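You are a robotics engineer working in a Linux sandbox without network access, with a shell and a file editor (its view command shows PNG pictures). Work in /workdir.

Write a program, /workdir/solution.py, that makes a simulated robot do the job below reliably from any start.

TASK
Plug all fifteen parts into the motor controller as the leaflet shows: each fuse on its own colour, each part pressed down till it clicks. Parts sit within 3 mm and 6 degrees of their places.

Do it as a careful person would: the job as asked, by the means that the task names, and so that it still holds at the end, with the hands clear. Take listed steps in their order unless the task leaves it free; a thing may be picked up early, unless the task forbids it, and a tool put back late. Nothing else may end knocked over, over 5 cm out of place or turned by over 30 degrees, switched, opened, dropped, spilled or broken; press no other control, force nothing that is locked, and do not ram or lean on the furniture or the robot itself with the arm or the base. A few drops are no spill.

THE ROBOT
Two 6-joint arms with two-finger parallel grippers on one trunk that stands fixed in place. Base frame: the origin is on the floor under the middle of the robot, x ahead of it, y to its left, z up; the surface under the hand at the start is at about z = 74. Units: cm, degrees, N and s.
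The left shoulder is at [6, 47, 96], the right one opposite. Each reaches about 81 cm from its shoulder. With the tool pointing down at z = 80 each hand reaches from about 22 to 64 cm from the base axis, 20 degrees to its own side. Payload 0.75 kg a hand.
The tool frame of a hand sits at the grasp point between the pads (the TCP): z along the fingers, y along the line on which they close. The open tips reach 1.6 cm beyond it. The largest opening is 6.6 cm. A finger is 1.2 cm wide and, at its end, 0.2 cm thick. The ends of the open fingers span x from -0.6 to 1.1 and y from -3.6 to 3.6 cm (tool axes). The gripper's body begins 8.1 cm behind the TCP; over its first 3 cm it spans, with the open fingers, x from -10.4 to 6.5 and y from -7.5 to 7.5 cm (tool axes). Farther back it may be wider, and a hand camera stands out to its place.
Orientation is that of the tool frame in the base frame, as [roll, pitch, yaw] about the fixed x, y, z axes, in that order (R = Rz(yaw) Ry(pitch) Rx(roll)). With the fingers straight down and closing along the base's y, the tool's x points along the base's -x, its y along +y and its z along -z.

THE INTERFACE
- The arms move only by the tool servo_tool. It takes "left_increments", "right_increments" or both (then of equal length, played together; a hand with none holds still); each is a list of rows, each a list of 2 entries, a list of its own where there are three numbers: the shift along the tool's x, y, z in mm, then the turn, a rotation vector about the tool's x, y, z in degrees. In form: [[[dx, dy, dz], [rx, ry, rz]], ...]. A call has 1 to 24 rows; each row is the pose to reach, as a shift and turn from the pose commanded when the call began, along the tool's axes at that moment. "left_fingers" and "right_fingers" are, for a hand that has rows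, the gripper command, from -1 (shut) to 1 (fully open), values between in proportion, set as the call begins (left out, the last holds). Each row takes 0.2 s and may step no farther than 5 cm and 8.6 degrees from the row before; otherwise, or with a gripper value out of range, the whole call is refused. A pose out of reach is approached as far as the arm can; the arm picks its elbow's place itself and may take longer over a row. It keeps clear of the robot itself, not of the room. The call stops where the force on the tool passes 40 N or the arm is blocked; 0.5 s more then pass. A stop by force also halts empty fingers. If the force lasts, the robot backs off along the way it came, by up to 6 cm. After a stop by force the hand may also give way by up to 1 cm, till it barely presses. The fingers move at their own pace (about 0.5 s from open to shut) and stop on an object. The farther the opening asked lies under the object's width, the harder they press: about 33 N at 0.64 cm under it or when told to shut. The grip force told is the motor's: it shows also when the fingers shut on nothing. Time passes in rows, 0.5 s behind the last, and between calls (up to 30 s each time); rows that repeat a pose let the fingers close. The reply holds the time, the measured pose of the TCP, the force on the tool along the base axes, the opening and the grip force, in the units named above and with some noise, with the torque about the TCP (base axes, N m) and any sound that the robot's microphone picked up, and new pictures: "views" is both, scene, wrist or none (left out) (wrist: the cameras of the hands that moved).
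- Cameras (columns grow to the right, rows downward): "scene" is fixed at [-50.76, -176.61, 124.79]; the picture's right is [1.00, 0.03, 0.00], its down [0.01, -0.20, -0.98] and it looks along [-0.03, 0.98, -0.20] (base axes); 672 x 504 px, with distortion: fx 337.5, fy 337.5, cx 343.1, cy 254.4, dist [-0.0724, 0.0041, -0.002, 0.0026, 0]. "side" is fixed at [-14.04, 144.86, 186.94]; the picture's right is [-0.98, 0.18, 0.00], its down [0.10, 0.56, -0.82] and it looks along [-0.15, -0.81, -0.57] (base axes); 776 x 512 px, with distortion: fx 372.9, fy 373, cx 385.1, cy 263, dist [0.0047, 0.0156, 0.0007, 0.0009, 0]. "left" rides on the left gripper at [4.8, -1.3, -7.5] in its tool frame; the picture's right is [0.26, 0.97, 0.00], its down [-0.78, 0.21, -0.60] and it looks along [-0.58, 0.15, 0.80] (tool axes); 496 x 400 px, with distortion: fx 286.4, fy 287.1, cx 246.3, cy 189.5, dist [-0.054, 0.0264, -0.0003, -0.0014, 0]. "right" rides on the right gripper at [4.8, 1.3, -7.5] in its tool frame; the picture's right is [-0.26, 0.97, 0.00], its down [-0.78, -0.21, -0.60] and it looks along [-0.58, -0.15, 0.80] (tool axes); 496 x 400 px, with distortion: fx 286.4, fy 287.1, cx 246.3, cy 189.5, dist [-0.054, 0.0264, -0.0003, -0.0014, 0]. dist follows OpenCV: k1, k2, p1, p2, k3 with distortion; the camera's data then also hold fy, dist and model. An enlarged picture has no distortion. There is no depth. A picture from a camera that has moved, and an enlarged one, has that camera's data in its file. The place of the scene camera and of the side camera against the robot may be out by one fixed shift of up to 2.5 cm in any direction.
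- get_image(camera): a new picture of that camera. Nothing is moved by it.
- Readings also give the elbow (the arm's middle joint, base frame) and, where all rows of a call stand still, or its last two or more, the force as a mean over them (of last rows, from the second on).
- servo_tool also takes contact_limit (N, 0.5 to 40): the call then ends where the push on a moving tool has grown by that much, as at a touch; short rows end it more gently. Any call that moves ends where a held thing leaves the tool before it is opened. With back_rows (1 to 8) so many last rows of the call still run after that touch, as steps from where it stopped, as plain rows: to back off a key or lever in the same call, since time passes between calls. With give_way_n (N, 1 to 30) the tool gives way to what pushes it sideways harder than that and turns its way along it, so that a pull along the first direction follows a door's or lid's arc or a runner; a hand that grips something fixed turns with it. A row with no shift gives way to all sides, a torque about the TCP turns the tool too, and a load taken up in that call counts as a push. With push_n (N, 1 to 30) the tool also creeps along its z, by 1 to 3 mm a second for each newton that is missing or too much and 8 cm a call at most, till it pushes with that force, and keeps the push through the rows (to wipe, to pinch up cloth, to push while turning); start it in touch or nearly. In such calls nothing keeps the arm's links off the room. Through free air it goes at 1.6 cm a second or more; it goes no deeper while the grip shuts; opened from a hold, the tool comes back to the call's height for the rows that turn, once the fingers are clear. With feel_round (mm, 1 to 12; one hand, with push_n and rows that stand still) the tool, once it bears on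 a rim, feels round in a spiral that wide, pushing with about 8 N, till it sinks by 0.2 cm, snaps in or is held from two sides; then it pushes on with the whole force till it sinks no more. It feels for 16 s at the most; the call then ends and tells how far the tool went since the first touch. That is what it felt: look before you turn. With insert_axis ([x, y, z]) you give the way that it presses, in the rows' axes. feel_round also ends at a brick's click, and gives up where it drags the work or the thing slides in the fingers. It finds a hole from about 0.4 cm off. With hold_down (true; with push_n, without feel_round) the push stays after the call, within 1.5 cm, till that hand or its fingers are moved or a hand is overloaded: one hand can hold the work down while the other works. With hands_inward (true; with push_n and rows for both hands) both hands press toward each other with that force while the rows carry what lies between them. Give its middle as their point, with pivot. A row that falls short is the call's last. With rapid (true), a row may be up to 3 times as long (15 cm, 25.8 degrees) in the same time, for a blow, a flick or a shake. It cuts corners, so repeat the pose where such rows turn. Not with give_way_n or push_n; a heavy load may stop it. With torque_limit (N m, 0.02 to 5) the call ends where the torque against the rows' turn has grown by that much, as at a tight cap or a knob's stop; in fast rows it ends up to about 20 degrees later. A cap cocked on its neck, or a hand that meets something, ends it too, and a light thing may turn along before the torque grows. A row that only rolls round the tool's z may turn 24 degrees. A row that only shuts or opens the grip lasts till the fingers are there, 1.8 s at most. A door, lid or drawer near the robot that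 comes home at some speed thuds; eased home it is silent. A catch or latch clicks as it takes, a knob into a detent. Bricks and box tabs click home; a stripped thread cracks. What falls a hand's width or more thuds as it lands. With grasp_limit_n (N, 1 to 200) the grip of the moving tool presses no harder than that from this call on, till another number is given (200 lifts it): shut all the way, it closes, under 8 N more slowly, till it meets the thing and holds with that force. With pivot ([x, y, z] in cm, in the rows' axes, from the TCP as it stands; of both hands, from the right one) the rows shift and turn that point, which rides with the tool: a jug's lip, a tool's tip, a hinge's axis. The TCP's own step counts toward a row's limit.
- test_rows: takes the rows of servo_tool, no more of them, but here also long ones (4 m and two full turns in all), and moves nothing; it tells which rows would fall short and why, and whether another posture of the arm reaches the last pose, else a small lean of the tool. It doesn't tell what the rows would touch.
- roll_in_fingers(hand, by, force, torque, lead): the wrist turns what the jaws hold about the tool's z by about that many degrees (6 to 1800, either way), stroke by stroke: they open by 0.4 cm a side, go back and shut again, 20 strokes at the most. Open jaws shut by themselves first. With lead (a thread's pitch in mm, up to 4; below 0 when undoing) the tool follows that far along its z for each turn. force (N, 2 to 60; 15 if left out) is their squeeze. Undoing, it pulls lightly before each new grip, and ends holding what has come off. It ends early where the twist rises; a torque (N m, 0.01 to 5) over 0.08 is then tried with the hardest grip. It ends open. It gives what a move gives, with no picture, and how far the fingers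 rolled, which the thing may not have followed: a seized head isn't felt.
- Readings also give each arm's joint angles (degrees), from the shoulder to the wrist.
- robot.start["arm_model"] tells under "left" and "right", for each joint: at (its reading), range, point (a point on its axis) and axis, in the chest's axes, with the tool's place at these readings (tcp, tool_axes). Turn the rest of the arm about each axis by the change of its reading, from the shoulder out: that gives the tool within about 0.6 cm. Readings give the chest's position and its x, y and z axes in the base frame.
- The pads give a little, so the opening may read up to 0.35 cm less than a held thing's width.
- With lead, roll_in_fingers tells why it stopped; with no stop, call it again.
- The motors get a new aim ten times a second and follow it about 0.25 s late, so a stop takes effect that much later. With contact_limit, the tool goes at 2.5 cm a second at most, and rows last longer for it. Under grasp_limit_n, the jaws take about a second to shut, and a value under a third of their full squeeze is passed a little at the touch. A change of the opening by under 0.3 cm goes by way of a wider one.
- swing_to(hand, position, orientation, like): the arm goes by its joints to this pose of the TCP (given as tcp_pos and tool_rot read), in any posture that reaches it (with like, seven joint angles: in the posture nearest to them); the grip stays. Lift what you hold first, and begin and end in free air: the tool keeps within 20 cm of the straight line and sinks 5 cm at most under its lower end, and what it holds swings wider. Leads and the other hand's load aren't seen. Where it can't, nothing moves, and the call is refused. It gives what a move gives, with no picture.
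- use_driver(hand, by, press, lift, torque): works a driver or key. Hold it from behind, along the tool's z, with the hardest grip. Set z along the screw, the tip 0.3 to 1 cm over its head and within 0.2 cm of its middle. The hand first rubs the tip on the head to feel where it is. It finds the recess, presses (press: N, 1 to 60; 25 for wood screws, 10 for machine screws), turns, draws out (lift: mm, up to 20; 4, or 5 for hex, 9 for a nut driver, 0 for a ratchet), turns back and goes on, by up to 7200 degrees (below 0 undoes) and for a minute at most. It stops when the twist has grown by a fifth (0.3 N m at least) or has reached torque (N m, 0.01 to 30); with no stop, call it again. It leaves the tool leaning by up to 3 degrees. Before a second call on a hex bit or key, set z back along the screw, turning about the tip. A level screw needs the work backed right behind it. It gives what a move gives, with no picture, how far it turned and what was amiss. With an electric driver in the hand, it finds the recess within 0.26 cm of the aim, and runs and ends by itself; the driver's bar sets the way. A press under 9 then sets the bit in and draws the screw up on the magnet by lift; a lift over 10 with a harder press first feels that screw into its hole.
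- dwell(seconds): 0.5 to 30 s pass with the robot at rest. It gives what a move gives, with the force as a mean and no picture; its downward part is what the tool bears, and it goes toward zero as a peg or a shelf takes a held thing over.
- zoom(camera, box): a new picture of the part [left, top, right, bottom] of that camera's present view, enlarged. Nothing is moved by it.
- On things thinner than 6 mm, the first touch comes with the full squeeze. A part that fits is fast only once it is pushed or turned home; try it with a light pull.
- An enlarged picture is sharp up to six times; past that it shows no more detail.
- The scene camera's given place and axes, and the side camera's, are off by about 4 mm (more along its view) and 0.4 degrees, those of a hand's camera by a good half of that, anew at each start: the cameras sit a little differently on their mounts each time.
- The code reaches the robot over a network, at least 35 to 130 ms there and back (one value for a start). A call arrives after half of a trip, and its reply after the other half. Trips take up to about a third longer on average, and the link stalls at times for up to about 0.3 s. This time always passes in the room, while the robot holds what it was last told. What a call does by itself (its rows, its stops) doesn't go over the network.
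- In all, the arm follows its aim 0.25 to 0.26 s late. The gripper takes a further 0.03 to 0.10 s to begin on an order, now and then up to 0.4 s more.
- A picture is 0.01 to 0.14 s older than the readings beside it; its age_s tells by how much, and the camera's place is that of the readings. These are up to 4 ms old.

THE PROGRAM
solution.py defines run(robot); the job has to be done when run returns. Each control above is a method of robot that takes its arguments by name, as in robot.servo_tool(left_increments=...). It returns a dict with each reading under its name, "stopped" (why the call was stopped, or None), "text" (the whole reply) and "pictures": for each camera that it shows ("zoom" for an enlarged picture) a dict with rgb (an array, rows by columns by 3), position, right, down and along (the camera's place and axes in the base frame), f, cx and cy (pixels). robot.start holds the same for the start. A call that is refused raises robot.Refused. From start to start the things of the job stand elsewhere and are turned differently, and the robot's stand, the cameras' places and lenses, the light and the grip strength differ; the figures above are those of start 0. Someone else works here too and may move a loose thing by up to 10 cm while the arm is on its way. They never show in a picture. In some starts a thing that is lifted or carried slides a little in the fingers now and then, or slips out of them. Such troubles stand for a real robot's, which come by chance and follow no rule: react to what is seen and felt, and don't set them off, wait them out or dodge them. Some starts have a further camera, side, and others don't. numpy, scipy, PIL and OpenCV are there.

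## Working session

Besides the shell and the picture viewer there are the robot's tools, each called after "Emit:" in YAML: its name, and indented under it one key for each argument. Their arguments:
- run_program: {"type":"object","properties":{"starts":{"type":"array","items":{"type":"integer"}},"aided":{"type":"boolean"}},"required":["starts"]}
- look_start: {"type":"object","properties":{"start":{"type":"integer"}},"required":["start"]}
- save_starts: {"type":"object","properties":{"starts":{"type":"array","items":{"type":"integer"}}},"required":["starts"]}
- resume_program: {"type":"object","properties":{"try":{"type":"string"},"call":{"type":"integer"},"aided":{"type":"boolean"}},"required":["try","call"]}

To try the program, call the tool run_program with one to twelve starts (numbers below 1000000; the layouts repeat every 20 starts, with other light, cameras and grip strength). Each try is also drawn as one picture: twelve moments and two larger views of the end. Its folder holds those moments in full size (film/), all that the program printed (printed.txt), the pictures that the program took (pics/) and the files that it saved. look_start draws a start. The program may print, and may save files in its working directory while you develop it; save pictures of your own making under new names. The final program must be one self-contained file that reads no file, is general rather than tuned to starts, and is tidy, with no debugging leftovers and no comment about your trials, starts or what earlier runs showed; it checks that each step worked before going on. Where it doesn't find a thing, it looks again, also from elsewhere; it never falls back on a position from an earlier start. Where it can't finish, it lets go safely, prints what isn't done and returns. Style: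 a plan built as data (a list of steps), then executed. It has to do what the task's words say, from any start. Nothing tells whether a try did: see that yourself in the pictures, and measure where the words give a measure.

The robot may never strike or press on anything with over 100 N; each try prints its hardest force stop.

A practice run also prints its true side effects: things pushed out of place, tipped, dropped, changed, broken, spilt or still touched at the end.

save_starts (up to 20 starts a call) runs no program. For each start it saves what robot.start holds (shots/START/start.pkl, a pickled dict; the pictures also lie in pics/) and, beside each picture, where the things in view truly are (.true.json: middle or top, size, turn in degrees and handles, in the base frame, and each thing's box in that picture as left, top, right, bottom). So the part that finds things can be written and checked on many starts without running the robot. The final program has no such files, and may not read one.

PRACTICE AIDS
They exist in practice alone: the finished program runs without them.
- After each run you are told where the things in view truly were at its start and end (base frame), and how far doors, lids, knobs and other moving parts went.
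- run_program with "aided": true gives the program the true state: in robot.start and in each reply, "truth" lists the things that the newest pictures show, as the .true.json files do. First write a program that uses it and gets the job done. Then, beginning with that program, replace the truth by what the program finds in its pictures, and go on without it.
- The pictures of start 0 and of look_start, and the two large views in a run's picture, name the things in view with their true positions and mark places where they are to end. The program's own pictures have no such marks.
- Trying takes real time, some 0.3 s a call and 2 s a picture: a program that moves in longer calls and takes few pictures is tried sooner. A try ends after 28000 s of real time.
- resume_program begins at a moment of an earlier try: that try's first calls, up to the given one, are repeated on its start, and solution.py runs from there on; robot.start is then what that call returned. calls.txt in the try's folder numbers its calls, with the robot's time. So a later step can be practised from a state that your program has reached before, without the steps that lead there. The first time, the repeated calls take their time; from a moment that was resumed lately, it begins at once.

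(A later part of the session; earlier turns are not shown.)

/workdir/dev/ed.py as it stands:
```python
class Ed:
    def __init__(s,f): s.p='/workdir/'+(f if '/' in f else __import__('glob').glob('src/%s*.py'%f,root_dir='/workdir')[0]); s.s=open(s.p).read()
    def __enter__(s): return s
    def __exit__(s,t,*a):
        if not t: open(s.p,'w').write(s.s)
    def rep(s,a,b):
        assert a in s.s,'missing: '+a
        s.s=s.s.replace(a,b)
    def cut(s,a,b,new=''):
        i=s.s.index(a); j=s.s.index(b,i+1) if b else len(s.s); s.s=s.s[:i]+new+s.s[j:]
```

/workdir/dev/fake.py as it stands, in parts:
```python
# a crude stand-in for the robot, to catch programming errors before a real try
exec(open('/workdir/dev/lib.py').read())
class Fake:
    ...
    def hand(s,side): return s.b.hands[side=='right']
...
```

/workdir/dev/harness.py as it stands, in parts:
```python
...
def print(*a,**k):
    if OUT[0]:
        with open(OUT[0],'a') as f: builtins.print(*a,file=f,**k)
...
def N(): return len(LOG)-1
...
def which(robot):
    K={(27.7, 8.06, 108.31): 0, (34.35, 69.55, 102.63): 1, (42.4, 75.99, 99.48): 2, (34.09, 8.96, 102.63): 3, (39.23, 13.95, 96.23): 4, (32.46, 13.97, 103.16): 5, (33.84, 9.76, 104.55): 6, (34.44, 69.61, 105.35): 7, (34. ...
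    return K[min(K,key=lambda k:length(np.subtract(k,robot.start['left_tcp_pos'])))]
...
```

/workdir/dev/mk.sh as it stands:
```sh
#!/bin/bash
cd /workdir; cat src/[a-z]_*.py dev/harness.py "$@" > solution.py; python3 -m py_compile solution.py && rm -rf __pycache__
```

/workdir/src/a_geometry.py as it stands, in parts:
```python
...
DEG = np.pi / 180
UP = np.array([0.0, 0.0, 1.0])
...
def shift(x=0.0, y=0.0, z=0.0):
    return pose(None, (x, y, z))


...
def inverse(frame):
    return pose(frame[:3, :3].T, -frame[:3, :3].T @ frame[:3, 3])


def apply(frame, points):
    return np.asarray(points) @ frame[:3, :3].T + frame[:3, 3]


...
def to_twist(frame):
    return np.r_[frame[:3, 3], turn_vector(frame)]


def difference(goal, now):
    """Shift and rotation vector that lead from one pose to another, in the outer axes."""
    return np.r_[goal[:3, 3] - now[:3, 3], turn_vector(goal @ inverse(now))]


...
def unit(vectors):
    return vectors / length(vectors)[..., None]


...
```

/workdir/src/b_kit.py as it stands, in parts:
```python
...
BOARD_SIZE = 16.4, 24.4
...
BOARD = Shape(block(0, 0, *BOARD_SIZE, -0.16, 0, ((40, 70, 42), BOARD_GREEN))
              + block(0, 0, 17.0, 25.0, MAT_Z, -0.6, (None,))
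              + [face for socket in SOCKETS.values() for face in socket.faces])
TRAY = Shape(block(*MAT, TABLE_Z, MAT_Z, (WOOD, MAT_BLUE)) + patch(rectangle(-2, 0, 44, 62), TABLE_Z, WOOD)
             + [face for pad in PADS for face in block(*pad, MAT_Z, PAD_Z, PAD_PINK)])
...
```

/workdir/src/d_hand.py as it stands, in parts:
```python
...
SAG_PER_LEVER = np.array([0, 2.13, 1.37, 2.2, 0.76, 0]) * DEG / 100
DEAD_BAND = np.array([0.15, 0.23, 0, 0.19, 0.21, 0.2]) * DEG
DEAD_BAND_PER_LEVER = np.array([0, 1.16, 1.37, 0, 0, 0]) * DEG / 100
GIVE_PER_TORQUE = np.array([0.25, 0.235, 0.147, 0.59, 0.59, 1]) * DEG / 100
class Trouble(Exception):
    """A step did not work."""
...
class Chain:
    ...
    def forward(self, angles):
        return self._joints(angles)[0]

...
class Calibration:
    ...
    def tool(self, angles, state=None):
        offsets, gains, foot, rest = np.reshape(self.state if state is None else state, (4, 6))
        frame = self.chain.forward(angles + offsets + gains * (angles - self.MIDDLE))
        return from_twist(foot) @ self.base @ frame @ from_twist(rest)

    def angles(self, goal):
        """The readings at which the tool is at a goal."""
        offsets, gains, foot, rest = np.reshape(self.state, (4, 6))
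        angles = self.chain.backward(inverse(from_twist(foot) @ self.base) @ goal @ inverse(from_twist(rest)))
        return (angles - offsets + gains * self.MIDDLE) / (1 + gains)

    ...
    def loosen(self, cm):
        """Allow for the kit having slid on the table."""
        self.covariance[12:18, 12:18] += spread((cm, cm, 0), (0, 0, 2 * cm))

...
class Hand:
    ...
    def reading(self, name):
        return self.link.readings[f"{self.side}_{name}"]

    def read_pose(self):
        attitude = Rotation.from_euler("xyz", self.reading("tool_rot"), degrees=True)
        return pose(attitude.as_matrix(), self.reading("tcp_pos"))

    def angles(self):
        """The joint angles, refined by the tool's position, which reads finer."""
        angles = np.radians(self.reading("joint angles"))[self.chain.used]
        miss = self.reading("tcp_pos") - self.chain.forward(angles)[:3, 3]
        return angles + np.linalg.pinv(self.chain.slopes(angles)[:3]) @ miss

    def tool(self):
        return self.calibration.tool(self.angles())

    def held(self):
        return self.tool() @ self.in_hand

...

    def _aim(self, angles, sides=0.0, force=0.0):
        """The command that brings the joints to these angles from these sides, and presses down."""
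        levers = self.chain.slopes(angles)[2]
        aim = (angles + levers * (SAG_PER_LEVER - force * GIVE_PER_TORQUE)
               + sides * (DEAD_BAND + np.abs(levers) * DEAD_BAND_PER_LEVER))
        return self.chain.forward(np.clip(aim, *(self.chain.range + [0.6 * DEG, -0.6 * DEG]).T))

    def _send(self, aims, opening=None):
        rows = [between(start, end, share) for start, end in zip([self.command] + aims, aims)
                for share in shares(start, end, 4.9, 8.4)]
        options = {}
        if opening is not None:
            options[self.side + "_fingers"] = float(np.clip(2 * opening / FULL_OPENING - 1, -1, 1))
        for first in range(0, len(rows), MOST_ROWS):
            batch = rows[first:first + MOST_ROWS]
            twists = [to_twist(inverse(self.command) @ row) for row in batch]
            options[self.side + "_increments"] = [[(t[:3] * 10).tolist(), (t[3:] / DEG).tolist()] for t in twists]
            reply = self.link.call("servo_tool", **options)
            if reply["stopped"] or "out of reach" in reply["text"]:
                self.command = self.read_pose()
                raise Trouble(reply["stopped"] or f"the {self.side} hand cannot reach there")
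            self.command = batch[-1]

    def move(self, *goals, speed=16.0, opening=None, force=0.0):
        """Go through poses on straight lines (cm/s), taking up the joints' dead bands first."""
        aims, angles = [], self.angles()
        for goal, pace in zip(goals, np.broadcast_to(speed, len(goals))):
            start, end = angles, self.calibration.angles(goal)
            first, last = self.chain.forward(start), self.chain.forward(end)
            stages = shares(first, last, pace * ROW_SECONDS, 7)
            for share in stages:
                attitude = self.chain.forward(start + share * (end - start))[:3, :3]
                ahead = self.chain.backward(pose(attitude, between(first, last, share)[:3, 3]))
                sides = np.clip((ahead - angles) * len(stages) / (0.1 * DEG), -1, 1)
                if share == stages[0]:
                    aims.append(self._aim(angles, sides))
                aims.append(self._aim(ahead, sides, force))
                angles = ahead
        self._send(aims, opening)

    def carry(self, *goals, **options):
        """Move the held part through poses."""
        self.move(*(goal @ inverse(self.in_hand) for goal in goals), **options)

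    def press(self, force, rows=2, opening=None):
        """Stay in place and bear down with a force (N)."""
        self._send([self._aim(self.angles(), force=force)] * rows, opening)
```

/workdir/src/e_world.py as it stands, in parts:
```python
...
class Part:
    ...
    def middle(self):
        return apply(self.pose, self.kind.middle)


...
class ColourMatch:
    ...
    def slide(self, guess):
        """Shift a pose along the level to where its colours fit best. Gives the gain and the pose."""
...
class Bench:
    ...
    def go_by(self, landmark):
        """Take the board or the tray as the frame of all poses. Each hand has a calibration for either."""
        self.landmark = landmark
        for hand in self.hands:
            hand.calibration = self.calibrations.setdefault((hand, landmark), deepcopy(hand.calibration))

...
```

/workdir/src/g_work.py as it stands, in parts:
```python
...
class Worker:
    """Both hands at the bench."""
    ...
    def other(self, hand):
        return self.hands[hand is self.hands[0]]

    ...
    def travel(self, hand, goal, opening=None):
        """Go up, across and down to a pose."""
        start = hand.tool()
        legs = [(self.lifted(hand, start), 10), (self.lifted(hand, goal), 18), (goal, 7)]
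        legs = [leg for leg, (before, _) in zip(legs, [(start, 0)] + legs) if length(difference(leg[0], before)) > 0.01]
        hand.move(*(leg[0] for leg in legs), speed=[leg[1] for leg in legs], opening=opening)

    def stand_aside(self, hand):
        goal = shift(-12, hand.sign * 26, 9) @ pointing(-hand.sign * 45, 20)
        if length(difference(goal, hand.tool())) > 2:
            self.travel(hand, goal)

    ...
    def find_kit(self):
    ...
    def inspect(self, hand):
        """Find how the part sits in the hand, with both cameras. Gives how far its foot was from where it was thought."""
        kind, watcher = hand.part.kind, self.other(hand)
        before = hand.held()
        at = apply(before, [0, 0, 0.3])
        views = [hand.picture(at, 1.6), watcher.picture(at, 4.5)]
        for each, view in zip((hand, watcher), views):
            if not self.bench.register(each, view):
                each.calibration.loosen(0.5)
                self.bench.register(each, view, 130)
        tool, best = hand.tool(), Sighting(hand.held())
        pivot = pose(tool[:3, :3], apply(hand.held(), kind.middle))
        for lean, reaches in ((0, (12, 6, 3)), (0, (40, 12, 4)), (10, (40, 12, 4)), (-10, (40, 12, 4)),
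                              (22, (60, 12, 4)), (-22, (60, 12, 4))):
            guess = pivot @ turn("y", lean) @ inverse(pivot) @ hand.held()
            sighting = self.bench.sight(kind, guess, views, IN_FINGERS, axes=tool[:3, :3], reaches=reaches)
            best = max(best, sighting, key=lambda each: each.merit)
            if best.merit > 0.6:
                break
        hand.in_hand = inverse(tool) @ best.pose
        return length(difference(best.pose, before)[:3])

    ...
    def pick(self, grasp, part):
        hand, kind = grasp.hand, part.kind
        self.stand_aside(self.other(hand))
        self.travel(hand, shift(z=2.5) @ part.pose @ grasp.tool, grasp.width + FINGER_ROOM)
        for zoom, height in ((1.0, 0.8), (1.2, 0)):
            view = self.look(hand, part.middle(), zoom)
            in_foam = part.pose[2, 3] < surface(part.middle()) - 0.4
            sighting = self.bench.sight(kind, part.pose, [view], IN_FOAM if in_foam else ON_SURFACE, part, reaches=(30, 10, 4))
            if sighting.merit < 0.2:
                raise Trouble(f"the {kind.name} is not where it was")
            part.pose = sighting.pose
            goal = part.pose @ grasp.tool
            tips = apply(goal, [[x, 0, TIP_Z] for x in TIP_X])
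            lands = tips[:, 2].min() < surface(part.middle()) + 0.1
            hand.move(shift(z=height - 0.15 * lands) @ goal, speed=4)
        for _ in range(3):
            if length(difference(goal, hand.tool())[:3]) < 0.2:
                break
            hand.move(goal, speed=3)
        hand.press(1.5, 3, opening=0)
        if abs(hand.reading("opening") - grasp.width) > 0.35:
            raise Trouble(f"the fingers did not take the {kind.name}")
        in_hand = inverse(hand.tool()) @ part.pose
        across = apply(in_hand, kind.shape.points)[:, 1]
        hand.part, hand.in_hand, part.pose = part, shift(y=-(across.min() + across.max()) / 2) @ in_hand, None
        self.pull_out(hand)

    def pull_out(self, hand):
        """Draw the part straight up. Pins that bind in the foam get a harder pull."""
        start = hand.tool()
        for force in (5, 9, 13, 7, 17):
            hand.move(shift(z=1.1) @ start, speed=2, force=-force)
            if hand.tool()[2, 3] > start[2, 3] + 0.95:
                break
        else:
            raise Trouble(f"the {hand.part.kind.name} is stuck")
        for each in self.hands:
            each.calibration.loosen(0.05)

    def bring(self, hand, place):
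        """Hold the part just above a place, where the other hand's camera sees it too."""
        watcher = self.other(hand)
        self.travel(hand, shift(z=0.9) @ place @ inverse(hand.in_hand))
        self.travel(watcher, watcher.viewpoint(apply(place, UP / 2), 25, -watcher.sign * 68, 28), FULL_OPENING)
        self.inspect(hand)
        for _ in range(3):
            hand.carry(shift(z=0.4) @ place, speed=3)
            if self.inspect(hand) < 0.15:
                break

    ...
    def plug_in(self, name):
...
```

```bash
cd /workdir && grep -v "#" runs/019_start1/out.txt | cut -c1-200; grep "#" runs/019_start1/out.txt | head -3
```

```text
[ 45.22  64.23  34.34 -38.79  53.33  61.1 ]
give roll
   rad 0.0  0.2  0.3 -0.3 -0.3 -0.6  0.1  0.2 -0.2 -0.3 -0.3 -1.0 -1.3 -0.8
   tan 0.0  0.1  0.8  0.0  0.8  0.8  0.7  0.8  0.4  1.0  0.7  0.7  1.0  0.5
   z   0.0  0.0 -1.3 -1.0 -2.2 -3.1 -0.9 -1.4 -2.7 -1.9 -1.4 -4.8 -5.2 -2.8
   sh  0.0  0.0 -0.0  0.1  0.0  0.1  0.1  0.1  0.0  0.1  0.1  0.0  0.1  0.2
   elb 0.0 -0.0  0.2 -0.1  0.2  0.3 -0.1 -0.1  0.4 -0.0 -0.1  0.7  0.5  0.1
   j4  0.0  0.0  0.0  0.0  0.1  0.2  0.3  0.2 -0.1  0.3  0.3 -0.1  0.2  0.1
   j5  0.0 -0.0 -0.3  0.1 -0.2 -0.2 -0.0 -0.1 -0.4  0.0  0.1 -0.5 -0.3  0.1
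give 1
   rad 0.0 -0.4 -0.4 -0.4 -0.2 -0.2 -0.2 -0.1 -0.1 -0.1 -0.1 -0.8  0.1 -0.1
   tan 0.0 -0.1 -0.1 -0.1 -0.1 -0.1 -0.1  0.0  0.0  0.0  0.0  0.4  0.2  0.1
   z   0.0 -1.5 -1.8 -1.8 -1.7 -1.7 -1.7 -1.7 -1.7 -1.6 -1.6 -3.1 -1.2 -1.7
   sh  0.0 -0.1 -0.0 -0.0  0.0  0.0  0.0  0.0  0.1  0.0  0.0  0.0  0.1  0.0
   elb 0.0  0.4  0.4  0.4  0.3  0.3  0.3  0.3  0.2  0.2  0.2  0.5  0.1  0.3
   j4  0.0 -0.1 -0.1 -0.1 -0.1 -0.1 -0.1 -0.1 -0.1 -0.1 -0.1 -0.2 -0.1 -0.1
   j5  0.0 -0.3 -0.3 -0.3 -0.3 -0.3 -0.3 -0.3 -0.2 -0.2 -0.2 -0.3 -0.2 -0.3
give wrist
   rad 0.0  0.1  1.3  1.6  1.4  2.1  1.6  1.7  0.8  1.1  1.1  1.2  0.8  1.1
   tan 0.0 -1.0 -0.1 -0.8 -0.4 -0.3  0.3 -0.0  0.8 -0.3  1.2 -0.9  0.8 -1.3
   z   0.0  0.8  3.2  3.2  2.7  2.8  2.2  2.3  0.4  1.3  0.2  1.5  0.1  1.7
   sh  0.0  0.0  0.0  0.1  0.1  0.1  0.0  0.1  0.1  0.1  0.1  0.1  0.0  0.1
   elb 0.0 -0.1 -0.6 -0.6 -0.5 -0.6 -0.3 -0.4 -0.3 -0.2 -0.2 -0.2 -0.1 -0.2
   j4  0.0 -0.4  0.2 -0.3 -0.1 -0.1 -0.0 -0.0  0.3 -0.2  0.4 -0.5  0.2 -0.6
   j5  0.0  0.1  0.2  0.0  0.1 -0.2 -0.2 -0.1 -0.1 -0.1 -0.2 -0.2 -0.2 -0.2
give 8
   rad 0.0 -8.3 -0.2 -8.3 -0.4 -8.3 -0.1 -8.8 -0.1 -8.6 -0.4 -8.5  0.1 -8.6
   tan 0.0 -2.3 -0.4 -3.4 -0.5 -2.3  0.6 -2.9  1.1 -2.6 -0.3 -2.7  0.6 -2.3
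   z   0.0 -21.6  0.5 -21.3  0.3 -22.0  0.3 -21.7  0.1 -22.1  0.2 -21.8  0.1 -21.5
   sh  0.0 -0.7 -0.1 -0.8 -0.2 -0.9  0.0 -0.9  0.0 -0.8 -0.1 -0.8  0.2 -0.9
   elb 0.0  5.0  0.0  5.2  0.4  5.3 -0.1  5.4 -0.1  5.2  0.2  5.1 -0.4  5.4
   j4  0.0 -0.7  0.0 -0.8 -0.1 -0.8  0.0 -0.8  0.0 -0.8 -0.1 -0.8  0.1 -0.8
   j5  0.0 -2.1  0.1 -2.2 -0.2 -2.3  0.1 -2.2  0.2 -2.1  0.0 -2.1  0.2 -2.2
rapid wrist
   rad 0.0  0.4 -0.2  0.3 -0.6  1.1 -0.6  0.8  0.6  0.8  1.1  1.6  1.6  1.8
   tan 0.0 -0.8  0.1 -1.8 -0.3 -1.7 -1.1 -2.1 -0.5 -2.0 -0.7 -2.4 -1.3 -2.8
   z   0.0  1.4  0.1  1.9  0.7  2.7 -0.9  1.5  3.0  4.4  4.7  6.5  5.6  6.5
   sh  0.0 -0.2 -0.2 -0.2 -0.2 -0.3 -0.4 -0.3 -0.3 -0.3 -0.3 -0.4 -0.4 -0.5
   elb 0.0  0.4  0.3  0.2  0.2  0.2  0.9  0.6  0.0  0.0 -0.2 -0.1 -0.2  0.1
   j4  0.0 -0.6  0.2 -0.6  0.3 -0.3 -0.1 -0.5  0.4 -0.2  0.4 -0.4  0.2 -0.7
   j5  0.0 -0.3 -0.2 -0.2  0.0 -0.5 -0.6 -0.8 -0.1 -0.1 -0.0 -0.2 -0.2 -0.4
torque wrist
   rad 0.0  0.7  1.1  1.8  0.9  1.8  1.5  1.8  0.4  1.8  1.3  2.5  1.1  0.7
   tan 0.0 -1.6  0.4 -1.4 -0.1 -1.6  0.6 -0.8  0.3 -1.1  0.6 -0.9 -0.7 -0.8
   z   0.0  2.1  2.0  3.9  2.3  4.3  2.2  3.2  0.6  3.2  2.1  4.3  2.4  1.5
   sh  0.0  0.0  0.1 -0.0  0.0 -0.1 -0.1 -0.1 -0.2 -0.1 -0.1 -0.2 -0.2 -0.2
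   elb 0.0 -0.2 -0.4 -0.3 -0.4 -0.3 -0.1  0.0  0.3 -0.1 -0.1 -0.0  0.2  0.4
   j4  0.0 -0.7  0.1 -0.8  0.2 -0.8  0.2 -0.7 -0.1 -0.7  0.2 -0.8 -0.6 -0.6
   j5  0.0  0.1  0.1 -0.2  0.1 -0.1 -0.3 -0.4 -0.3 -0.3 -0.3 -0.6 -0.4 -0.5
wrist x8
   rad 0.0  2.3 -0.1 -1.0 -0.3  2.0  0.6  1.6  0.1  1.1
   tan 0.0 -0.5  1.1 -0.8  0.1 -0.6  1.5 -0.4  1.3  0.2
   z   0.0  2.8 -1.6 -2.1 -1.2  3.8  2.7  2.9  0.3  2.8
   sh  0.0 -0.1 -0.1 -0.2 -0.2 -0.1 -0.1 -0.3 -0.3 -0.3
   elb 0.0 -0.0  0.5  1.0  0.6 -0.2 -0.4  0.3  0.5  0.2
   j4  0.0 -0.6  0.4 -0.7 -0.2 -0.4  0.8 -0.5  0.3 -0.2
   j5  0.0 -0.6 -0.4 -0.5 -0.5 -0.4  0.3 -0.6 -0.4 -0.4
tiny x24
   rad 0.0  0.0  0.7  0.6  1.1  0.1
   tan 0.0  0.0 -0.0 -0.1 -0.1 -0.0
   z   0.0  0.8  2.0  1.9  3.2  1.3
   sh  0.0 -0.0  0.0  0.0  0.1  0.0
   elb 0.0 -0.0 -0.4 -0.4 -0.7 -0.3
   j4  0.0  0.0  0.1  0.1  0.2  0.2
   j5  0.0  0.1  0.2  0.2  0.3  0.3
```

```bash
cd /workdir && cat > /tmp/e.py <<'E'
import sys; sys.path.insert(0,'/workdir/dev')
from ed import Ed
with Ed('d') as e:
    e.cut('    def _aim(self','    def _send(','''    def outward(self):
        """The level direction from the shoulder to the tool."""
        shoulder = apply(self.tool() @ inverse(self.read_pose()), self.chain.shoulder)
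        return unit((self.tool()[:3, 3] - shoulder) * [1, 1, 0])

    def _aim(self, angles, sides=0.0, force=(0, 0, 0)):
        """The command that brings the joints to these angles from these sides, and pushes with a force."""
        slopes = self.chain.slopes(angles)[:3]
        torques = (self.read_pose() @ inverse(self.tool()))[:3, :3] @ force @ slopes
        aim = (angles + slopes[2] * SAG_PER_LEVER + torques * GIVE_PER_TORQUE
               + sides * (DEAD_BAND + np.abs(slopes[2]) * DEAD_BAND_PER_LEVER))
        return self.chain.forward(np.clip(aim, *(self.chain.range + [0.6 * DEG, -0.6 * DEG]).T))

''')
    e.rep('opening=None, force=0.0):','opening=None, force=(0, 0, 0)):')
    e.rep('self._aim(self.angles(), force=force)','self._aim(self.angles(), force=-force * UP)')
    e.rep('''    def press(self''','''    def slide(self, way, force, rows=3):
        """Go a short way while pushing with a force, the shoulder always ready to sink."""
        start = self.angles()
        change = self.calibration.angles(shift(*way) @ self.tool()) - start
        sides = np.clip(change / (0.1 * DEG), -1, 1)
        sides[1] = 1
        self._send([self._aim(start + change * row / rows, sides, force) for row in range(rows + 1)])

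    def press(self''')
with Ed('g') as e:
    e.rep('speed=2, force=-force)','speed=2, force=force * UP)')
    e.rep('''        self.stand_aside(self.other(hand))
        self.travel(hand, shift(z=2.5)''','''        self.bench.go_by(TRAY if abs(part.middle()[1]) > BOARD_SIZE[1] / 2 else BOARD)
        self.stand_aside(self.other(hand))
        self.travel(hand, shift(z=2.5)''')
    e.rep('''        watcher = self.other(hand)
        self.travel(hand, shift(z=0.9)''','''        watcher = self.other(hand)
        self.bench.go_by(BOARD)
        self.travel(hand, shift(z=0.9)''')
    e.rep('if best.merit > 0.6:','if best.edges > 0.6:')
E
python3 /tmp/e.py && cat > dev/e9.py <<'E'
def experiment(robot):
    n=which(robot); w=Worker(robot); w.find_kit()
    def insert(hand,socket):
        mouth=shift(z=hand.part.kind.depth)@socket.seat; w.bring(hand,mouth); out=hand.outward(); tan=np.cross(UP,out); A=np.array([out,tan,UP]); wt=w.other(hand)
        print('> q',hand.angles()/DEG,out)
        def see(tag):
            r=difference(hand.held(),mouth); ih=hand.in_hand; b=wt.tool()
            for h in w.hands: h.calibration.loosen(.03)
            w.inspect(hand); v=difference(hand.held(),mouth); F=A@hand.reading('wrist_force')
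            f=lambda a:' '.join('%4.1f'%x for x in a)
            print('>',N(),'%-9s'%tag,'read',f(A@r[:3]*10),'| seen',f(A@v[:3]*10),'| rot',f(v[3:]/DEG),'| board',f((A@difference(b,wt.tool())[:3])[:2]*10),'| slip %.1f'%(to_twist(hand.in_hand@inverse(ih))[4]/DEG),'| F',f(F))
            return v[:3]
        for trial in range(9):
            down,side=[(2.5,1.5),(1.5,1),(4,2.5)][trial%3]
            for force in (0,5,9,13):
                hand.carry(shift(*(.6*UP-.25*out))@mouth,speed=3,force=force*UP)
                if hand.held()[2,3]>mouth[2,3]+.1: break
            see('HOVER %g'%force)
            hand.carry(shift(*(-.1*UP-.13*out))@mouth,speed=1.5)
            hand.slide([0,0,0],-down*UP,1)
            e=see('land %g'%down)
            for k in range(3):
                if e[2]<-.07 or e@out>.08: break
                u=unit(-e*[1,1,0]); hand.slide(-e*[1,1,0]+.06*u,side*u-down*UP); e=see('stroke')
        raise Trouble('done')
    w.insert=insert
    w.plug_in({1:'10 A',2:'DRIVER 1',3:'MOTOR 3',4:'RELAY 1'}[n])
E
dev/mk.sh dev/e9.py && python3 dev/fake.py dev/e9.py 1 2>&1 | tail -2; grep "^>" /tmp/fake.txt | head -5
```

```text
  File "<string>", line 25, in insert
Trouble: done
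> q [ 48.78  58.1   51.04 -33.59  51.    65.29] [ 0.75  0.66 -0.  ]
> 47 HOVER 0   read -2.6  0.1  5.7 | seen -2.6  0.1  5.7 | rot -0.0  0.1 -0.0 | board -0.2 -0.2 | slip -0.0 | F  0.7 -0.7  0.4
> 51 land 2.5  read -2.7 -0.1 -5.6 | seen -2.6 -0.1 -5.6 | rot  0.2  0.0  0.4 | board  0.1 -0.0 | slip -0.1 | F  0.7 -0.7  0.4
> 54 HOVER 0   read -2.8 -0.3  5.3 | seen -2.9 -0.4  5.3 | rot -0.5  0.3 -0.2 | board -0.1 -0.0 | slip 0.2 | F  0.7 -0.7  0.4
> 58 land 1.5  read -2.1  0.0 -3.7 | seen -2.1  0.0 -3.7 | rot -0.2  0.1 -0.2 | board  0.1  0.0 | slip 0.0 | F  0.7 -0.7  0.4
```

Emit:
run_program:
  starts: [1,2,3,4]

```text
start 1: the program ran to its end; ended at 111 s after 125 calls; force stops 0; side effects: ctl fuse red is still touched; picture: runs/020_start1/film.png
truly, at the start (base frame, cm): processor module middle [49.0, -24.3, 76.1], turned -90.0 degrees; display module middle [63.0, 24.5, 76.2], turned -90.0 degrees; terminal plug middle [63.0, -17.3, 76.5], turned -90.0 degrees; terminal plug middle [63.0, -22.6, 76.5], turned -90.0 degrees; terminal plug middle [63.0, -27.9, 76.5], turned -90.0 degrees; plug-in relay middle [49.0, 25.0, 77.3], turned -90.0 degrees; plug-in relay middle [49.0, 17.5, 77.3], turned -90.0 degrees; encoder knob middle [63.0, 17.0, 76.8], turned -90.0 degrees; encoder knob middle [49.0, -17.3, 76.8], turned -90.0 degrees; cup carrier middle [52.5, 59.5, 76.9], turned -90.0 degrees; red patch lead middle [44.8, -58.8, 74.3]; cup practice board middle [56.0, 61.0, 75.5], turned -90.0 degrees; red patch plug middle [54.9, -63.3, 74.6], turned -90.0 degrees; small black lid middle [47.5, 44.7, 75.8], turned -90.0 degrees; carrier handle middle [66.5, 59.5, 81.1], turned -90.0 degrees; red patch plug middle [54.9, -54.3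, 74.6], turned -90.0 degrees
truly, at the end (base frame, cm): processor module middle [49.0, -24.3, 76.1], turned -90.0 degrees; display module middle [63.0, 24.5, 76.2], turned -90.0 degrees; terminal plug middle [63.0, -17.3, 76.5], turned -90.0 degrees; terminal plug middle [63.0, -22.6, 76.5], turned -90.0 degrees; terminal plug middle [63.0, -27.9, 76.5], turned -90.0 degrees; plug-in relay middle [49.0, 25.0, 77.3], turned -90.0 degrees; plug-in relay middle [49.0, 17.5, 77.3], turned -90.0 degrees; red fuse middle [55.5, -4.2, 78.2], turned -89.0 degrees; yellow fuse middle [56.0, -17.3, 76.2], turned -90.0 degrees; encoder knob middle [63.0, 17.0, 76.8], turned -90.0 degrees; encoder knob middle [49.0, -17.3, 76.8], turned -90.0 degrees; controller main board middle [55.0, -0.6, 76.7], turned -90.0 degrees; controller kit board middle [56.0, -0.5, 75.0], turned -90.0 degrees; small black lid middle [46.8, 35.4, 75.8], turned -90.0 degrees; controller leaflet middle [82.8, 4.9, 87.3], turned -90.0 degrees; small black lid middle [58.5, 35.6, 75.8], turned -90.0 degrees
TOR 3',4:'RELAY 1'}[n])
    ~~~~~~~~~^^^^^^^^^^^^^^^^^^^^^^^^^^^^^^^^^^^^^^^^^^^^^^^^^^^^
  File "solution.py", line 1441, in plug_in
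    self.insert(grasp.hand, socket)
    ~~~~~~~~~~~^^^^^^^^^^^^^^^^^^^^
  File "solution.py", line 1521, in insert
    raise Trouble('done')
<run_path>.Trouble: done

calls 126 real 279 cpu 16 clicks 0

start 2: the program ran to its end; ended at 107 s after 122 calls; force stops 0; side effects: ctl base is still touched; ctl driver0 is still touched; picture: runs/020_start2/film.png
truly, at the start (base frame, cm): processor module middle [49.0, -24.3, 76.1], turned -90.0 degrees; display module middle [63.0, 24.5, 76.2], turned -90.0 degrees; terminal plug middle [63.0, -17.3, 76.5], turned -90.0 degrees; terminal plug middle [63.0, -22.6, 76.5], turned -90.0 degrees; terminal plug middle [63.0, -27.9, 76.5], turned -90.0 degrees; plug-in relay middle [49.0, 25.0, 77.3], turned -90.0 degrees; plug-in relay middle [49.0, 17.5, 77.3], turned -90.0 degrees; red fuse middle [56.0, -22.6, 76.2], turned -90.0 degrees; blue fuse middle [56.0, -27.9, 76.2], turned -90.0 degrees; yellow fuse middle [56.0, -17.3, 76.2], turned -90.0 degrees; encoder knob middle [63.0, 17.0, 76.8], turned -90.0 degrees; encoder knob middle [49.0, -17.3, 76.8], turned -90.0 degrees; cup carrier middle [52.5, 59.5, 76.9], turned -90.0 degrees; cup practice board middle [56.0, 61.0, 75.5], turned -90.0 degrees; carrier handle middle [66.5, 59.5, 81.1], turned -90.0 degrees; small black lid middle [47.5, 44.7, 75.8], turned -90.0 degrees
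truly, at the end (base frame, cm): processor module middle [49.0, -24.3, 76.1], turned -90.0 degrees; display module middle [63.0, 24.5, 76.2], turned -90.0 degrees; driver module middle [54.2, 9.0, 77.8], turned -88.0 degrees; driver module middle [56.0, 21.6, 76.4], turned -90.0 degrees; terminal plug middle [63.0, -22.6, 76.5], turned -90.0 degrees; terminal plug middle [63.0, -27.9, 76.5], turned -90.0 degrees; plug-in relay middle [49.0, 25.0, 77.3], turned -90.0 degrees; plug-in relay middle [49.0, 17.5, 77.3], turned -90.0 degrees; encoder knob middle [63.0, 17.0, 76.8], turned -90.0 degrees; controller main board middle [54.7, -0.4, 76.7], turned -88.0 degrees; controller kit board middle [56.0, -0.5, 75.0], turned -90.0 degrees; small black lid middle [58.5, 35.6, 75.8], turned -90.0 degrees; small black lid middle [46.8, 35.4, 75.8], turned -90.0 degrees; controller leaflet middle [83.5, 10.1, 87.3], turned -90.0 degrees; small black lid middle [47.5, 44.7, 75.8], turned -90.0 degrees; small black lid middle [59.0, 45.0, 75.8], turned -90.0 degrees
TOR 3',4:'RELAY 1'}[n])
    ~~~~~~~~~^^^^^^^^^^^^^^^^^^^^^^^^^^^^^^^^^^^^^^^^^^^^^^^^^^^^
  File "solution.py", line 1441, in plug_in
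    self.insert(grasp.hand, socket)
    ~~~~~~~~~~~^^^^^^^^^^^^^^^^^^^^
  File "solution.py", line 1521, in insert
    raise Trouble('done')
<run_path>.Trouble: done

calls 123 real 275 cpu 13 clicks 0

start 3: the program ran to its end; ended at 75 s after 59 calls; force stops 0; side effects: none; picture: runs/020_start3/film.png
truly, at the start (base frame, cm): processor module middle [49.0, -24.3, 76.1], turned -90.0 degrees; display module middle [63.0, 24.5, 76.2], turned -90.0 degrees; driver module middle [56.0, 26.9, 76.4], turned -90.0 degrees; driver module middle [56.0, 21.6, 76.4], turned -90.0 degrees; driver module middle [56.0, 16.3, 76.4], turned -90.0 degrees; terminal plug middle [63.0, -17.3, 76.5], turned -90.0 degrees; terminal plug middle [63.0, -22.6, 76.5], turned -90.0 degrees; terminal plug middle [63.0, -27.9, 76.5], turned -90.0 degrees; plug-in relay middle [49.0, 25.0, 77.3], turned -90.0 degrees; plug-in relay middle [49.0, 17.5, 77.3], turned -90.0 degrees; red fuse middle [56.0, -22.6, 76.2], turned -90.0 degrees; blue fuse middle [56.0, -27.9, 76.2], turned -90.0 degrees; yellow fuse middle [56.0, -17.3, 76.2], turned -90.0 degrees; encoder knob middle [63.0, 17.0, 76.8], turned -90.0 degrees; encoder knob middle [49.0, -17.3, 76.8], turned -90.0 degrees; controller main board middle [55.0, -0.5, 76.7], turned -90.0 degrees
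truly, at the end (base frame, cm): processor module middle [49.0, -24.3, 76.1], turned -90.0 degrees; display module middle [63.0, 24.5, 76.2], turned -90.0 degrees; driver module middle [56.0, 26.9, 76.4], turned -90.0 degrees; driver module middle [56.0, 21.6, 76.4], turned -90.0 degrees; driver module middle [56.0, 16.3, 76.4], turned -90.0 degrees; terminal plug middle [42.7, -1.2, 75.6], turned -61.0 degrees; terminal plug middle [63.0, -22.6, 76.5], turned -90.0 degrees; terminal plug middle [63.0, -27.9, 76.5], turned -90.0 degrees; plug-in relay middle [49.0, 25.0, 77.3], turned -90.0 degrees; plug-in relay middle [49.0, 17.5, 77.3], turned -90.0 degrees; red fuse middle [56.0, -22.6, 76.2], turned -90.0 degrees; blue fuse middle [56.0, -27.9, 76.2], turned -90.0 degrees; yellow fuse middle [56.0, -17.3, 76.2], turned -90.0 degrees; encoder knob middle [63.0, 17.0, 76.8], turned -90.0 degrees; encoder knob middle [49.0, -17.3, 76.8], turned -90.0 degrees; controller main board middle [55.0, -0.5, 76.7], turned -90.0 degrees
^^^^^^^^^^^^^^^^^^^^^^^^^^^^^^^^^^^^^^^^^^^^
  File "solution.py", line 1439, in plug_in
    self.pick(grasp, part)
    ~~~~~~~~~^^^^^^^^^^^^^
  File "solution.py", line 1334, in pick
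    raise Trouble(f"the {kind.name} is not where it was")
<run_path>.Trouble: the terminal plug is not where it was

calls 60 real 110 cpu 9 clicks 0

start 4: the program ran to its end; ended at 131 s after 144 calls; force stops 0; side effects: ctl relay0 is still touched; picture: runs/020_start4/film.png
truly, at the start (base frame, cm): processor module middle [49.0, -24.3, 76.1], turned -90.0 degrees; display module middle [63.0, 24.5, 76.2], turned -90.0 degrees; driver module middle [56.0, 26.9, 76.4], turned -90.0 degrees; driver module middle [56.0, 21.6, 76.4], turned -90.0 degrees; driver module middle [56.0, 16.3, 76.4], turned -90.0 degrees; terminal plug middle [63.0, -17.3, 76.5], turned -90.0 degrees; terminal plug middle [63.0, -22.6, 76.5], turned -90.0 degrees; terminal plug middle [63.0, -27.9, 76.5], turned -90.0 degrees; plug-in relay middle [49.0, 25.0, 77.3], turned -90.0 degrees; plug-in relay middle [49.0, 17.5, 77.3], turned -90.0 degrees; red fuse middle [56.0, -22.6, 76.2], turned -90.0 degrees; blue fuse middle [56.0, -27.9, 76.2], turned -90.0 degrees; yellow fuse middle [56.0, -17.3, 76.2], turned -90.0 degrees; encoder knob middle [63.0, 17.0, 76.8], turned -90.0 degrees; encoder knob middle [49.0, -17.3, 76.8], turned -90.0 degrees; controller main board middle [55.0, -0.5, 76.7], turned -90.0 degrees
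truly, at the end (base frame, cm): processor module middle [49.0, -24.3, 76.1], turned -90.0 degrees; display module middle [63.0, 24.5, 76.2], turned -90.0 degrees; driver module middle [56.0, 26.9, 76.4], turned -90.0 degrees; driver module middle [56.0, 21.6, 76.4], turned -90.0 degrees; driver module middle [56.0, 16.3, 76.4], turned -90.0 degrees; terminal plug middle [63.0, -17.3, 76.5], turned -90.0 degrees; terminal plug middle [63.0, -22.6, 76.5], turned -90.0 degrees; terminal plug middle [63.0, -27.9, 76.5], turned -90.0 degrees; plug-in relay middle [60.5, -5.0, 79.2], turned -89.0 degrees; plug-in relay middle [49.0, 17.5, 77.3], turned -90.0 degrees; encoder knob middle [63.0, 17.0, 76.8], turned -90.0 degrees; encoder knob middle [49.0, -17.3, 76.8], turned -90.0 degrees; controller main board middle [55.0, -0.6, 76.7], turned -90.0 degrees; controller kit board middle [56.0, -0.5, 75.0], turned -90.0 degrees; controller leaflet middle [83.3, 0.5, 87.3], turned -90.0 degrees; small black lid middle [58.5, 35.6, 75.8], turned -90.0 degrees
TOR 3',4:'RELAY 1'}[n])
    ~~~~~~~~~^^^^^^^^^^^^^^^^^^^^^^^^^^^^^^^^^^^^^^^^^^^^^^^^^^^^
  File "solution.py", line 1441, in plug_in
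    self.insert(grasp.hand, socket)
    ~~~~~~~~~~~^^^^^^^^^^^^^^^^^^^^
  File "solution.py", line 1521, in insert
    raise Trouble('done')
<run_path>.Trouble: done

calls 145 real 297 cpu 15 clicks 0
```

```bash
cd /workdir && for s in 1 2 3 4; do grep -E "^>|Trouble:|Error" runs/020_start$s/out.txt | cut -c3-200 | sed 's/  */ /g'; done
```

```text
q [ 48.39 57.8 51.72 -33.7 49.12 66.9 ] [ 0.75 0.66 -0. ]
47 HOVER 0 read -3.0 -0.1 4.6 | seen -3.1 0.1 4.8 | rot 0.3 -0.1 -0.2 | board 0.0 0.1 | slip -0.3 | F 23.7 3.9 -6.8
51 land 2.5 read -0.6 0.2 0.5 | seen -0.5 0.2 0.1 | rot 0.3 0.4 -0.2 | board -0.0 -0.2 | slip 0.2 | F 4.1 0.5 4.6
54 stroke read -0.3 0.1 -0.8 | seen -0.3 -0.0 -0.5 | rot 0.2 0.5 -0.6 | board 0.0 0.0 | slip -0.0 | F -10.2 -0.5 5.2
57 stroke read 0.2 -0.6 -0.8 | seen 0.1 -0.3 -1.1 | rot 0.3 0.7 -0.8 | board 0.0 -0.0 | slip -0.0 | F -20.9 -2.7 5.3
60 HOVER 0 read -2.7 0.6 3.6 | seen -2.5 0.4 4.0 | rot -0.2 0.3 -0.2 | board -0.1 0.1 | slip 0.0 | F 24.8 3.4 -6.5
64 land 1.5 read -1.5 0.0 -0.3 | seen -1.0 0.6 -0.6 | rot 2.7 -0.2 0.1 | board 0.0 -0.1 | slip -0.3 | F -8.3 -1.4 5.4
67 stroke read -0.3 -0.1 -0.9 | seen -0.4 0.2 -0.9 | rot 2.5 0.4 -0.2 | board -0.0 0.1 | slip 0.2 | F -20.2 -2.5 5.5
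70 HOVER 0 read -2.7 -0.1 6.4 | seen -2.8 -0.1 6.4 | rot -0.7 0.1 0.1 | board 0.0 0.2 | slip 0.0 | F -16.6 -2.5 2.0
74 land 4 read -1.2 -1.3 -1.5 | seen -0.2 -0.0 -1.2 | rot 4.2 -0.1 -0.2 | board -0.2 -0.2 | slip -0.2 | F -10.3 -0.4 6.8
77 HOVER 0 read -1.5 -0.5 5.3 | seen -1.9 -1.0 5.3 | rot -1.0 0.2 -0.5 | board -0.0 0.1 | slip 0.3 | F -20.6 -4.0 3.0
81 land 2.5 read -0.2 -2.6 -0.2 | seen 0.1 -2.3 -0.5 | rot 0.5 0.0 -0.4 | board -0.1 -0.2 | slip 0.2 | F -17.8 -2.4 6.8
84 stroke read 0.7 -0.8 -1.4 | seen 0.9 -0.7 -1.1 | rot 1.2 0.3 -0.6 | board -0.1 -0.2 | slip 0.2 | F -20.4 -3.9 6.0
87 HOVER 0 read -3.9 -0.5 4.5 | seen -3.8 0.3 4.5 | rot 1.1 0.8 -0.4 | board 0.1 0.1 | slip 0.6 | F 25.1 3.9 -7.2
91 land 1.5 read -0.1 0.4 0.7 | seen -0.1 -0.2 0.4 | rot -2.5 -0.4 0.7 | board -0.2 -0.5 | slip -0.6 | F -21.3 -3.3 4.8
94 stroke read 0.6 -0.2 0.1 | seen 0.4 -0.5 0.1 | rot -3.9 0.3 0.6 | board -0.0 0.1 | slip 0.6 | F 4.4 0.9 5.1
97 stroke read 0.7 -0.4 -0.9 | seen 0.3 -0.5 -0.8 | rot -3.9 0.2 0.4 | board -0.0 -0.0 | slip 0.0 | F -9.3 -1.5 5.1
100 HOVER 0 read -3.3 -1.7 4.9 | seen -3.2 -1.5 4.8 | rot -0.9 0.2 0.0 | board -0.1 0.1 | slip -0.1 | F 24.8 4.2 -6.7
104 land 4 read -3.9 -2.7 -7.7 | seen -3.6 -3.0 -7.6 | rot -1.0 -0.1 0.3 | board 0.2 -0.0 | slip -0.8 | F -5.0 -1.2 4.7
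107 HOVER 0 read -4.8 1.0 4.9 | seen -5.0 1.0 4.8 | rot -0.8 0.6 -0.2 | board -0.1 0.1 | slip 0.3 | F 23.0 3.8 -6.8
111 land 2.5 read -1.5 0.5 -0.8 | seen -1.2 0.8 -0.8 | rot 0.9 -0.3 0.1 | board -0.1 -0.1 | slip -0.2 | F -7.8 -0.6 6.6
114 HOVER 0 read -2.2 -0.9 6.4 | seen -2.3 -0.7 6.4 | rot -0.1 0.3 -0.5 | board -0.0 0.1 | slip 0.3 | F 2.3 -0.7 -7.2
118 land 1.5 read -4.6 -1.5 -7.8 | seen -4.5 -1.9 -7.5 | rot -0.4 0.4 0.7 | board 0.1 -0.1 | slip -0.4 | F -19.4 -2.7 5.0
121 HOVER 0 read 0.2 -0.7 10.5 | seen 0.3 -0.2 10.4 | rot 0.6 -0.1 0.2 | board -0.2 0.1 | slip 0.3 | F 25.8 3.5 -7.4
125 land 4 read 1.3 0.5 -1.0 | seen 0.5 -0.8 -1.1 | rot -3.4 0.2 -0.6 | board 0.1 -0.1 | slip 0.3 | F -0.0 1.3 6.0
un_path>.Trouble: done
q [ 43.59 57.34 49.48 -19.5 60.16 50.2 ] [ 0.79 -0.61 -0. ]
47 HOVER 0 read -3.3 -0.5 4.3 | seen -2.5 -0.4 4.9 | rot -0.1 -3.5 -1.4 | board -0.1 -0.1 | slip -3.8 | F 23.9 -2.8 -6.3
51 land 2.5 read -0.2 -0.3 -0.5 | seen -0.3 0.5 -0.4 | rot 0.5 -0.8 0.3 | board -0.1 0.0 | slip -0.6 | F 3.1 -0.6 4.9
54 stroke read -0.0 0.2 -0.7 | seen 0.1 0.5 -0.7 | rot 0.6 -1.7 0.2 | board 0.0 0.0 | slip -0.8 | F -18.2 1.4 5.6
57 HOVER 0 read -1.5 -1.3 5.1 | seen -1.5 -1.6 4.1 | rot -0.2 1.0 -0.5 | board 0.0 -0.1 | slip 0.9 | F 13.2 -1.8 -6.8
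61 land 1.5 read -0.3 -2.3 -0.4 | seen 0.1 -2.4 0.5 | rot 0.2 0.1 -0.0 | board -0.0 -0.0 | slip -0.1 | F -13.4 1.2 5.8
64 stroke read 0.9 -0.6 -0.8 | seen 0.6 -0.5 -0.9 | rot 0.3 -1.0 -0.6 | board -0.1 0.0 | slip -1.0 | F -10.3 0.4 7.2
67 HOVER 0 read -3.5 -0.5 3.6 | seen -3.1 -0.5 3.4 | rot -0.0 -0.1 -0.3 | board 0.1 -0.1 | slip -0.1 | F 20.1 -2.6 -6.6
71 land 4 read -0.4 -0.6 -1.5 | seen 0.4 0.1 -1.2 | rot 0.0 -2.7 -0.3 | board -0.1 -0.2 | slip -2.9 | F -14.9 1.4 7.4
74 HOVER 0 read -1.9 0.2 5.3 | seen -2.4 -0.6 6.5 | rot 0.0 1.4 -0.4 | board -0.2 0.1 | slip 1.5 | F -22.4 2.0 1.8
78 land 2.5 read -0.6 -0.2 0.3 | seen -0.1 0.8 -0.8 | rot 0.2 -1.6 -0.0 | board 0.1 0.0 | slip -1.5 | F -11.2 0.8 7.2
81 HOVER 0 read -2.4 0.7 4.9 | seen -2.7 0.1 4.9 | rot -0.5 2.1 0.1 | board -0.1 -0.1 | slip 2.1 | F 4.9 -0.1 -7.6
85 land 1.5 read -0.9 0.3 -0.8 | seen -0.2 1.1 -0.7 | rot 0.4 -2.9 -0.3 | board 0.2 0.1 | slip -2.6 | F -20.2 2.3 4.4
88 stroke read 0.2 1.0 -1.1 | seen 0.1 0.7 -1.1 | rot 0.5 -2.8 -0.1 | board 0.0 0.0 | slip -0.0 | F -12.1 1.3 4.7
91 HOVER 0 read -3.5 0.4 3.3 | seen -3.2 0.3 3.3 | rot -0.0 1.5 0.4 | board -0.1 0.0 | slip 1.5 | F -23.0 1.6 1.5
95 land 4 read -0.7 1.0 -0.7 | seen -0.6 1.2 -0.5 | rot 0.0 -0.6 -0.8 | board -0.1 0.0 | slip -0.6 | F -15.8 1.1 7.5
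98 stroke read 0.5 0.4 -1.6 | seen 0.3 0.3 -1.6 | rot 0.2 -1.3 -1.0 | board 0.1 0.1 | slip -0.9 | F -21.3 3.3 7.7
101 HOVER 0 read -2.1 -0.1 7.7 | seen -1.3 -0.1 7.4 | rot -0.3 3.0 -0.2 | board -0.6 -0.2 | slip 3.0 | F 1.0 0.2 -6.0
105 land 2.5 read -1.0 0.1 -1.0 | seen -0.2 1.0 -0.7 | rot 0.3 -3.4 -0.2 | board 0.0 -0.1 | slip -3.2 | F -7.9 1.7 5.9
108 stroke read 0.3 0.2 -2.0 | seen 0.5 0.3 -2.1 | rot 0.4 -4.4 -0.2 | board 0.1 0.0 | slip -0.8 | F 3.6 0.1 5.0
111 HOVER 0 read -2.8 -0.2 5.4 | seen -1.0 -0.0 6.0 | rot -0.1 2.4 -0.5 | board -1.0 -0.3 | slip 2.5 | F -23.5 1.0 1.4
115 land 1.5 read -0.3 0.0 -0.5 | seen 0.2 0.6 -1.0 | rot -0.1 -2.3 -0.2 | board -0.3 -0.1 | slip -1.9 | F 7.9 -1.5 6.7
118 HOVER 0 read -3.4 -0.1 3.1 | seen -3.6 -0.4 3.1 | rot -0.1 1.8 -0.0 | board 0.1 -0.1 | slip 1.8 | F -14.2 0.9 0.7
122 land 4 read -4.9 -2.0 -5.3 | seen -4.9 -1.9 -5.4 | rot 0.2 -0.3 -0.1 | board 0.0 0.1 | slip -0.4 | F -8.4 0.7 3.4
un_path>.Trouble: done
un_path>.Trouble: the terminal plug is not where it was
q [ 44.79 64.35 41.99 -42.9 48.96 70.7 ] [ 0.76 0.64 -0. ]
69 HOVER 0 read -3.5 -1.4 4.2 | seen -3.6 -1.3 4.1 | rot -0.1 0.5 -0.2 | board 0.0 -0.1 | slip 0.1 | F 29.1 3.3 -7.4
73 land 2.5 read -1.2 0.9 -0.2 | seen -1.1 0.7 -0.6 | rot 0.6 0.1 -0.4 | board 0.0 -0.3 | slip 0.1 | F -2.4 -0.1 3.9
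76 stroke read -0.1 0.2 -1.7 | seen -0.6 0.3 -1.3 | rot 0.5 0.4 -0.5 | board 0.0 -0.0 | slip 0.0 | F -24.9 -1.3 8.2
79 HOVER 0 read -1.4 0.8 4.6 | seen -1.5 0.9 4.6 | rot -0.2 0.0 0.2 | board -0.0 0.1 | slip 0.0 | F 27.5 1.6 -9.5
83 land 1.5 read 0.2 -0.4 -0.3 | seen 0.3 -0.4 -0.3 | rot 0.2 -0.0 0.2 | board 0.0 -0.1 | slip -0.1 | F -23.0 -2.6 6.2
86 stroke read 0.1 -0.3 -1.2 | seen 0.3 -0.4 -1.4 | rot -0.3 -0.5 0.6 | board 0.6 -0.3 | slip 0.1 | F 8.3 0.2 5.3
89 HOVER 0 read -3.4 -0.1 3.4 | seen -3.5 0.0 3.6 | rot -0.3 -0.0 0.0 | board -0.1 0.2 | slip -0.2 | F 26.2 2.1 -8.6
93 land 4 read -1.5 0.9 -0.5 | seen -1.5 1.1 -0.8 | rot 0.1 0.3 0.1 | board -0.1 -0.3 | slip 0.3 | F -14.7 -1.7 7.4
96 HOVER 0 read -4.4 0.2 4.7 | seen -4.2 0.1 4.8 | rot -0.2 -0.1 0.1 | board -0.1 -0.0 | slip -0.2 | F 26.8 2.4 -9.3
100 land 2.5 read -2.7 -0.0 -0.2 | seen -2.3 -0.2 -0.1 | rot 0.1 0.3 0.1 | board 0.0 0.1 | slip 0.2 | F 7.3 0.5 6.2
103 stroke read -0.5 -0.1 -1.1 | seen -0.4 0.3 -1.3 | rot -0.0 0.5 0.2 | board -0.0 -0.4 | slip -0.1 | F -26.2 -2.4 6.9
106 HOVER 0 read -1.6 0.7 4.4 | seen -1.6 1.0 4.9 | rot -0.5 0.0 0.3 | board -0.1 0.2 | slip -0.0 | F 27.5 1.7 -9.6
110 land 1.5 read -0.9 1.0 -0.1 | seen -1.0 0.7 -0.7 | rot 0.1 -0.0 0.0 | board 0.0 -0.2 | slip 0.0 | F -14.6 -1.6 5.6
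113 HOVER 0 read -3.7 0.7 3.1 | seen -3.7 0.5 3.4 | rot -0.7 0.0 -0.1 | board -0.2 0.3 | slip -0.1 | F 23.5 2.1 -8.9
117 land 4 read -0.7 -0.0 -1.4 | seen -0.7 0.5 -1.4 | rot 0.3 0.3 0.3 | board -0.1 -0.1 | slip 0.3 | F -21.0 -2.0 7.1
120 HOVER 0 read -2.8 0.4 4.0 | seen -2.8 -0.2 4.0 | rot -0.6 -0.2 0.0 | board 0.1 0.2 | slip -0.3 | F 27.0 1.9 -9.5
124 land 2.5 read -1.0 0.3 -0.3 | seen -0.9 0.6 -0.5 | rot 0.6 0.3 -0.1 | board -0.0 -0.1 | slip 0.2 | F -1.4 -0.1 5.9
127 stroke read -0.6 0.5 -1.3 | seen -0.6 0.4 -1.1 | rot 0.5 0.5 -0.2 | board -0.0 0.0 | slip -0.0 | F -23.4 -1.6 6.6
130 HOVER 0 read -4.4 1.1 2.9 | seen -4.4 0.9 3.0 | rot -0.4 0.1 -0.2 | board 0.3 0.1 | slip -0.2 | F 29.0 2.8 -8.0
134 land 1.5 read -1.1 0.9 -0.3 | seen -1.3 0.9 -0.6 | rot 0.4 0.5 0.4 | board 0.0 -0.1 | slip 0.2 | F -15.4 -1.8 5.8
137 stroke read -0.5 0.4 -1.5 | seen -0.6 0.3 -1.2 | rot 0.1 0.5 0.3 | board 0.1 -0.0 | slip -0.0 | F -25.8 -1.5 6.2
140 HOVER 0 read -2.5 0.9 3.2 | seen -2.2 1.1 3.3 | rot -0.2 0.1 0.3 | board -0.0 0.1 | slip -0.1 | F 27.9 1.3 -8.7
144 land 4 read -0.2 0.3 -1.3 | seen -0.6 0.3 -1.7 | rot -0.2 0.2 0.2 | board -0.0 -0.1 | slip 0.1 | F -21.4 -2.3 9.1
un_path>.Trouble: done
```

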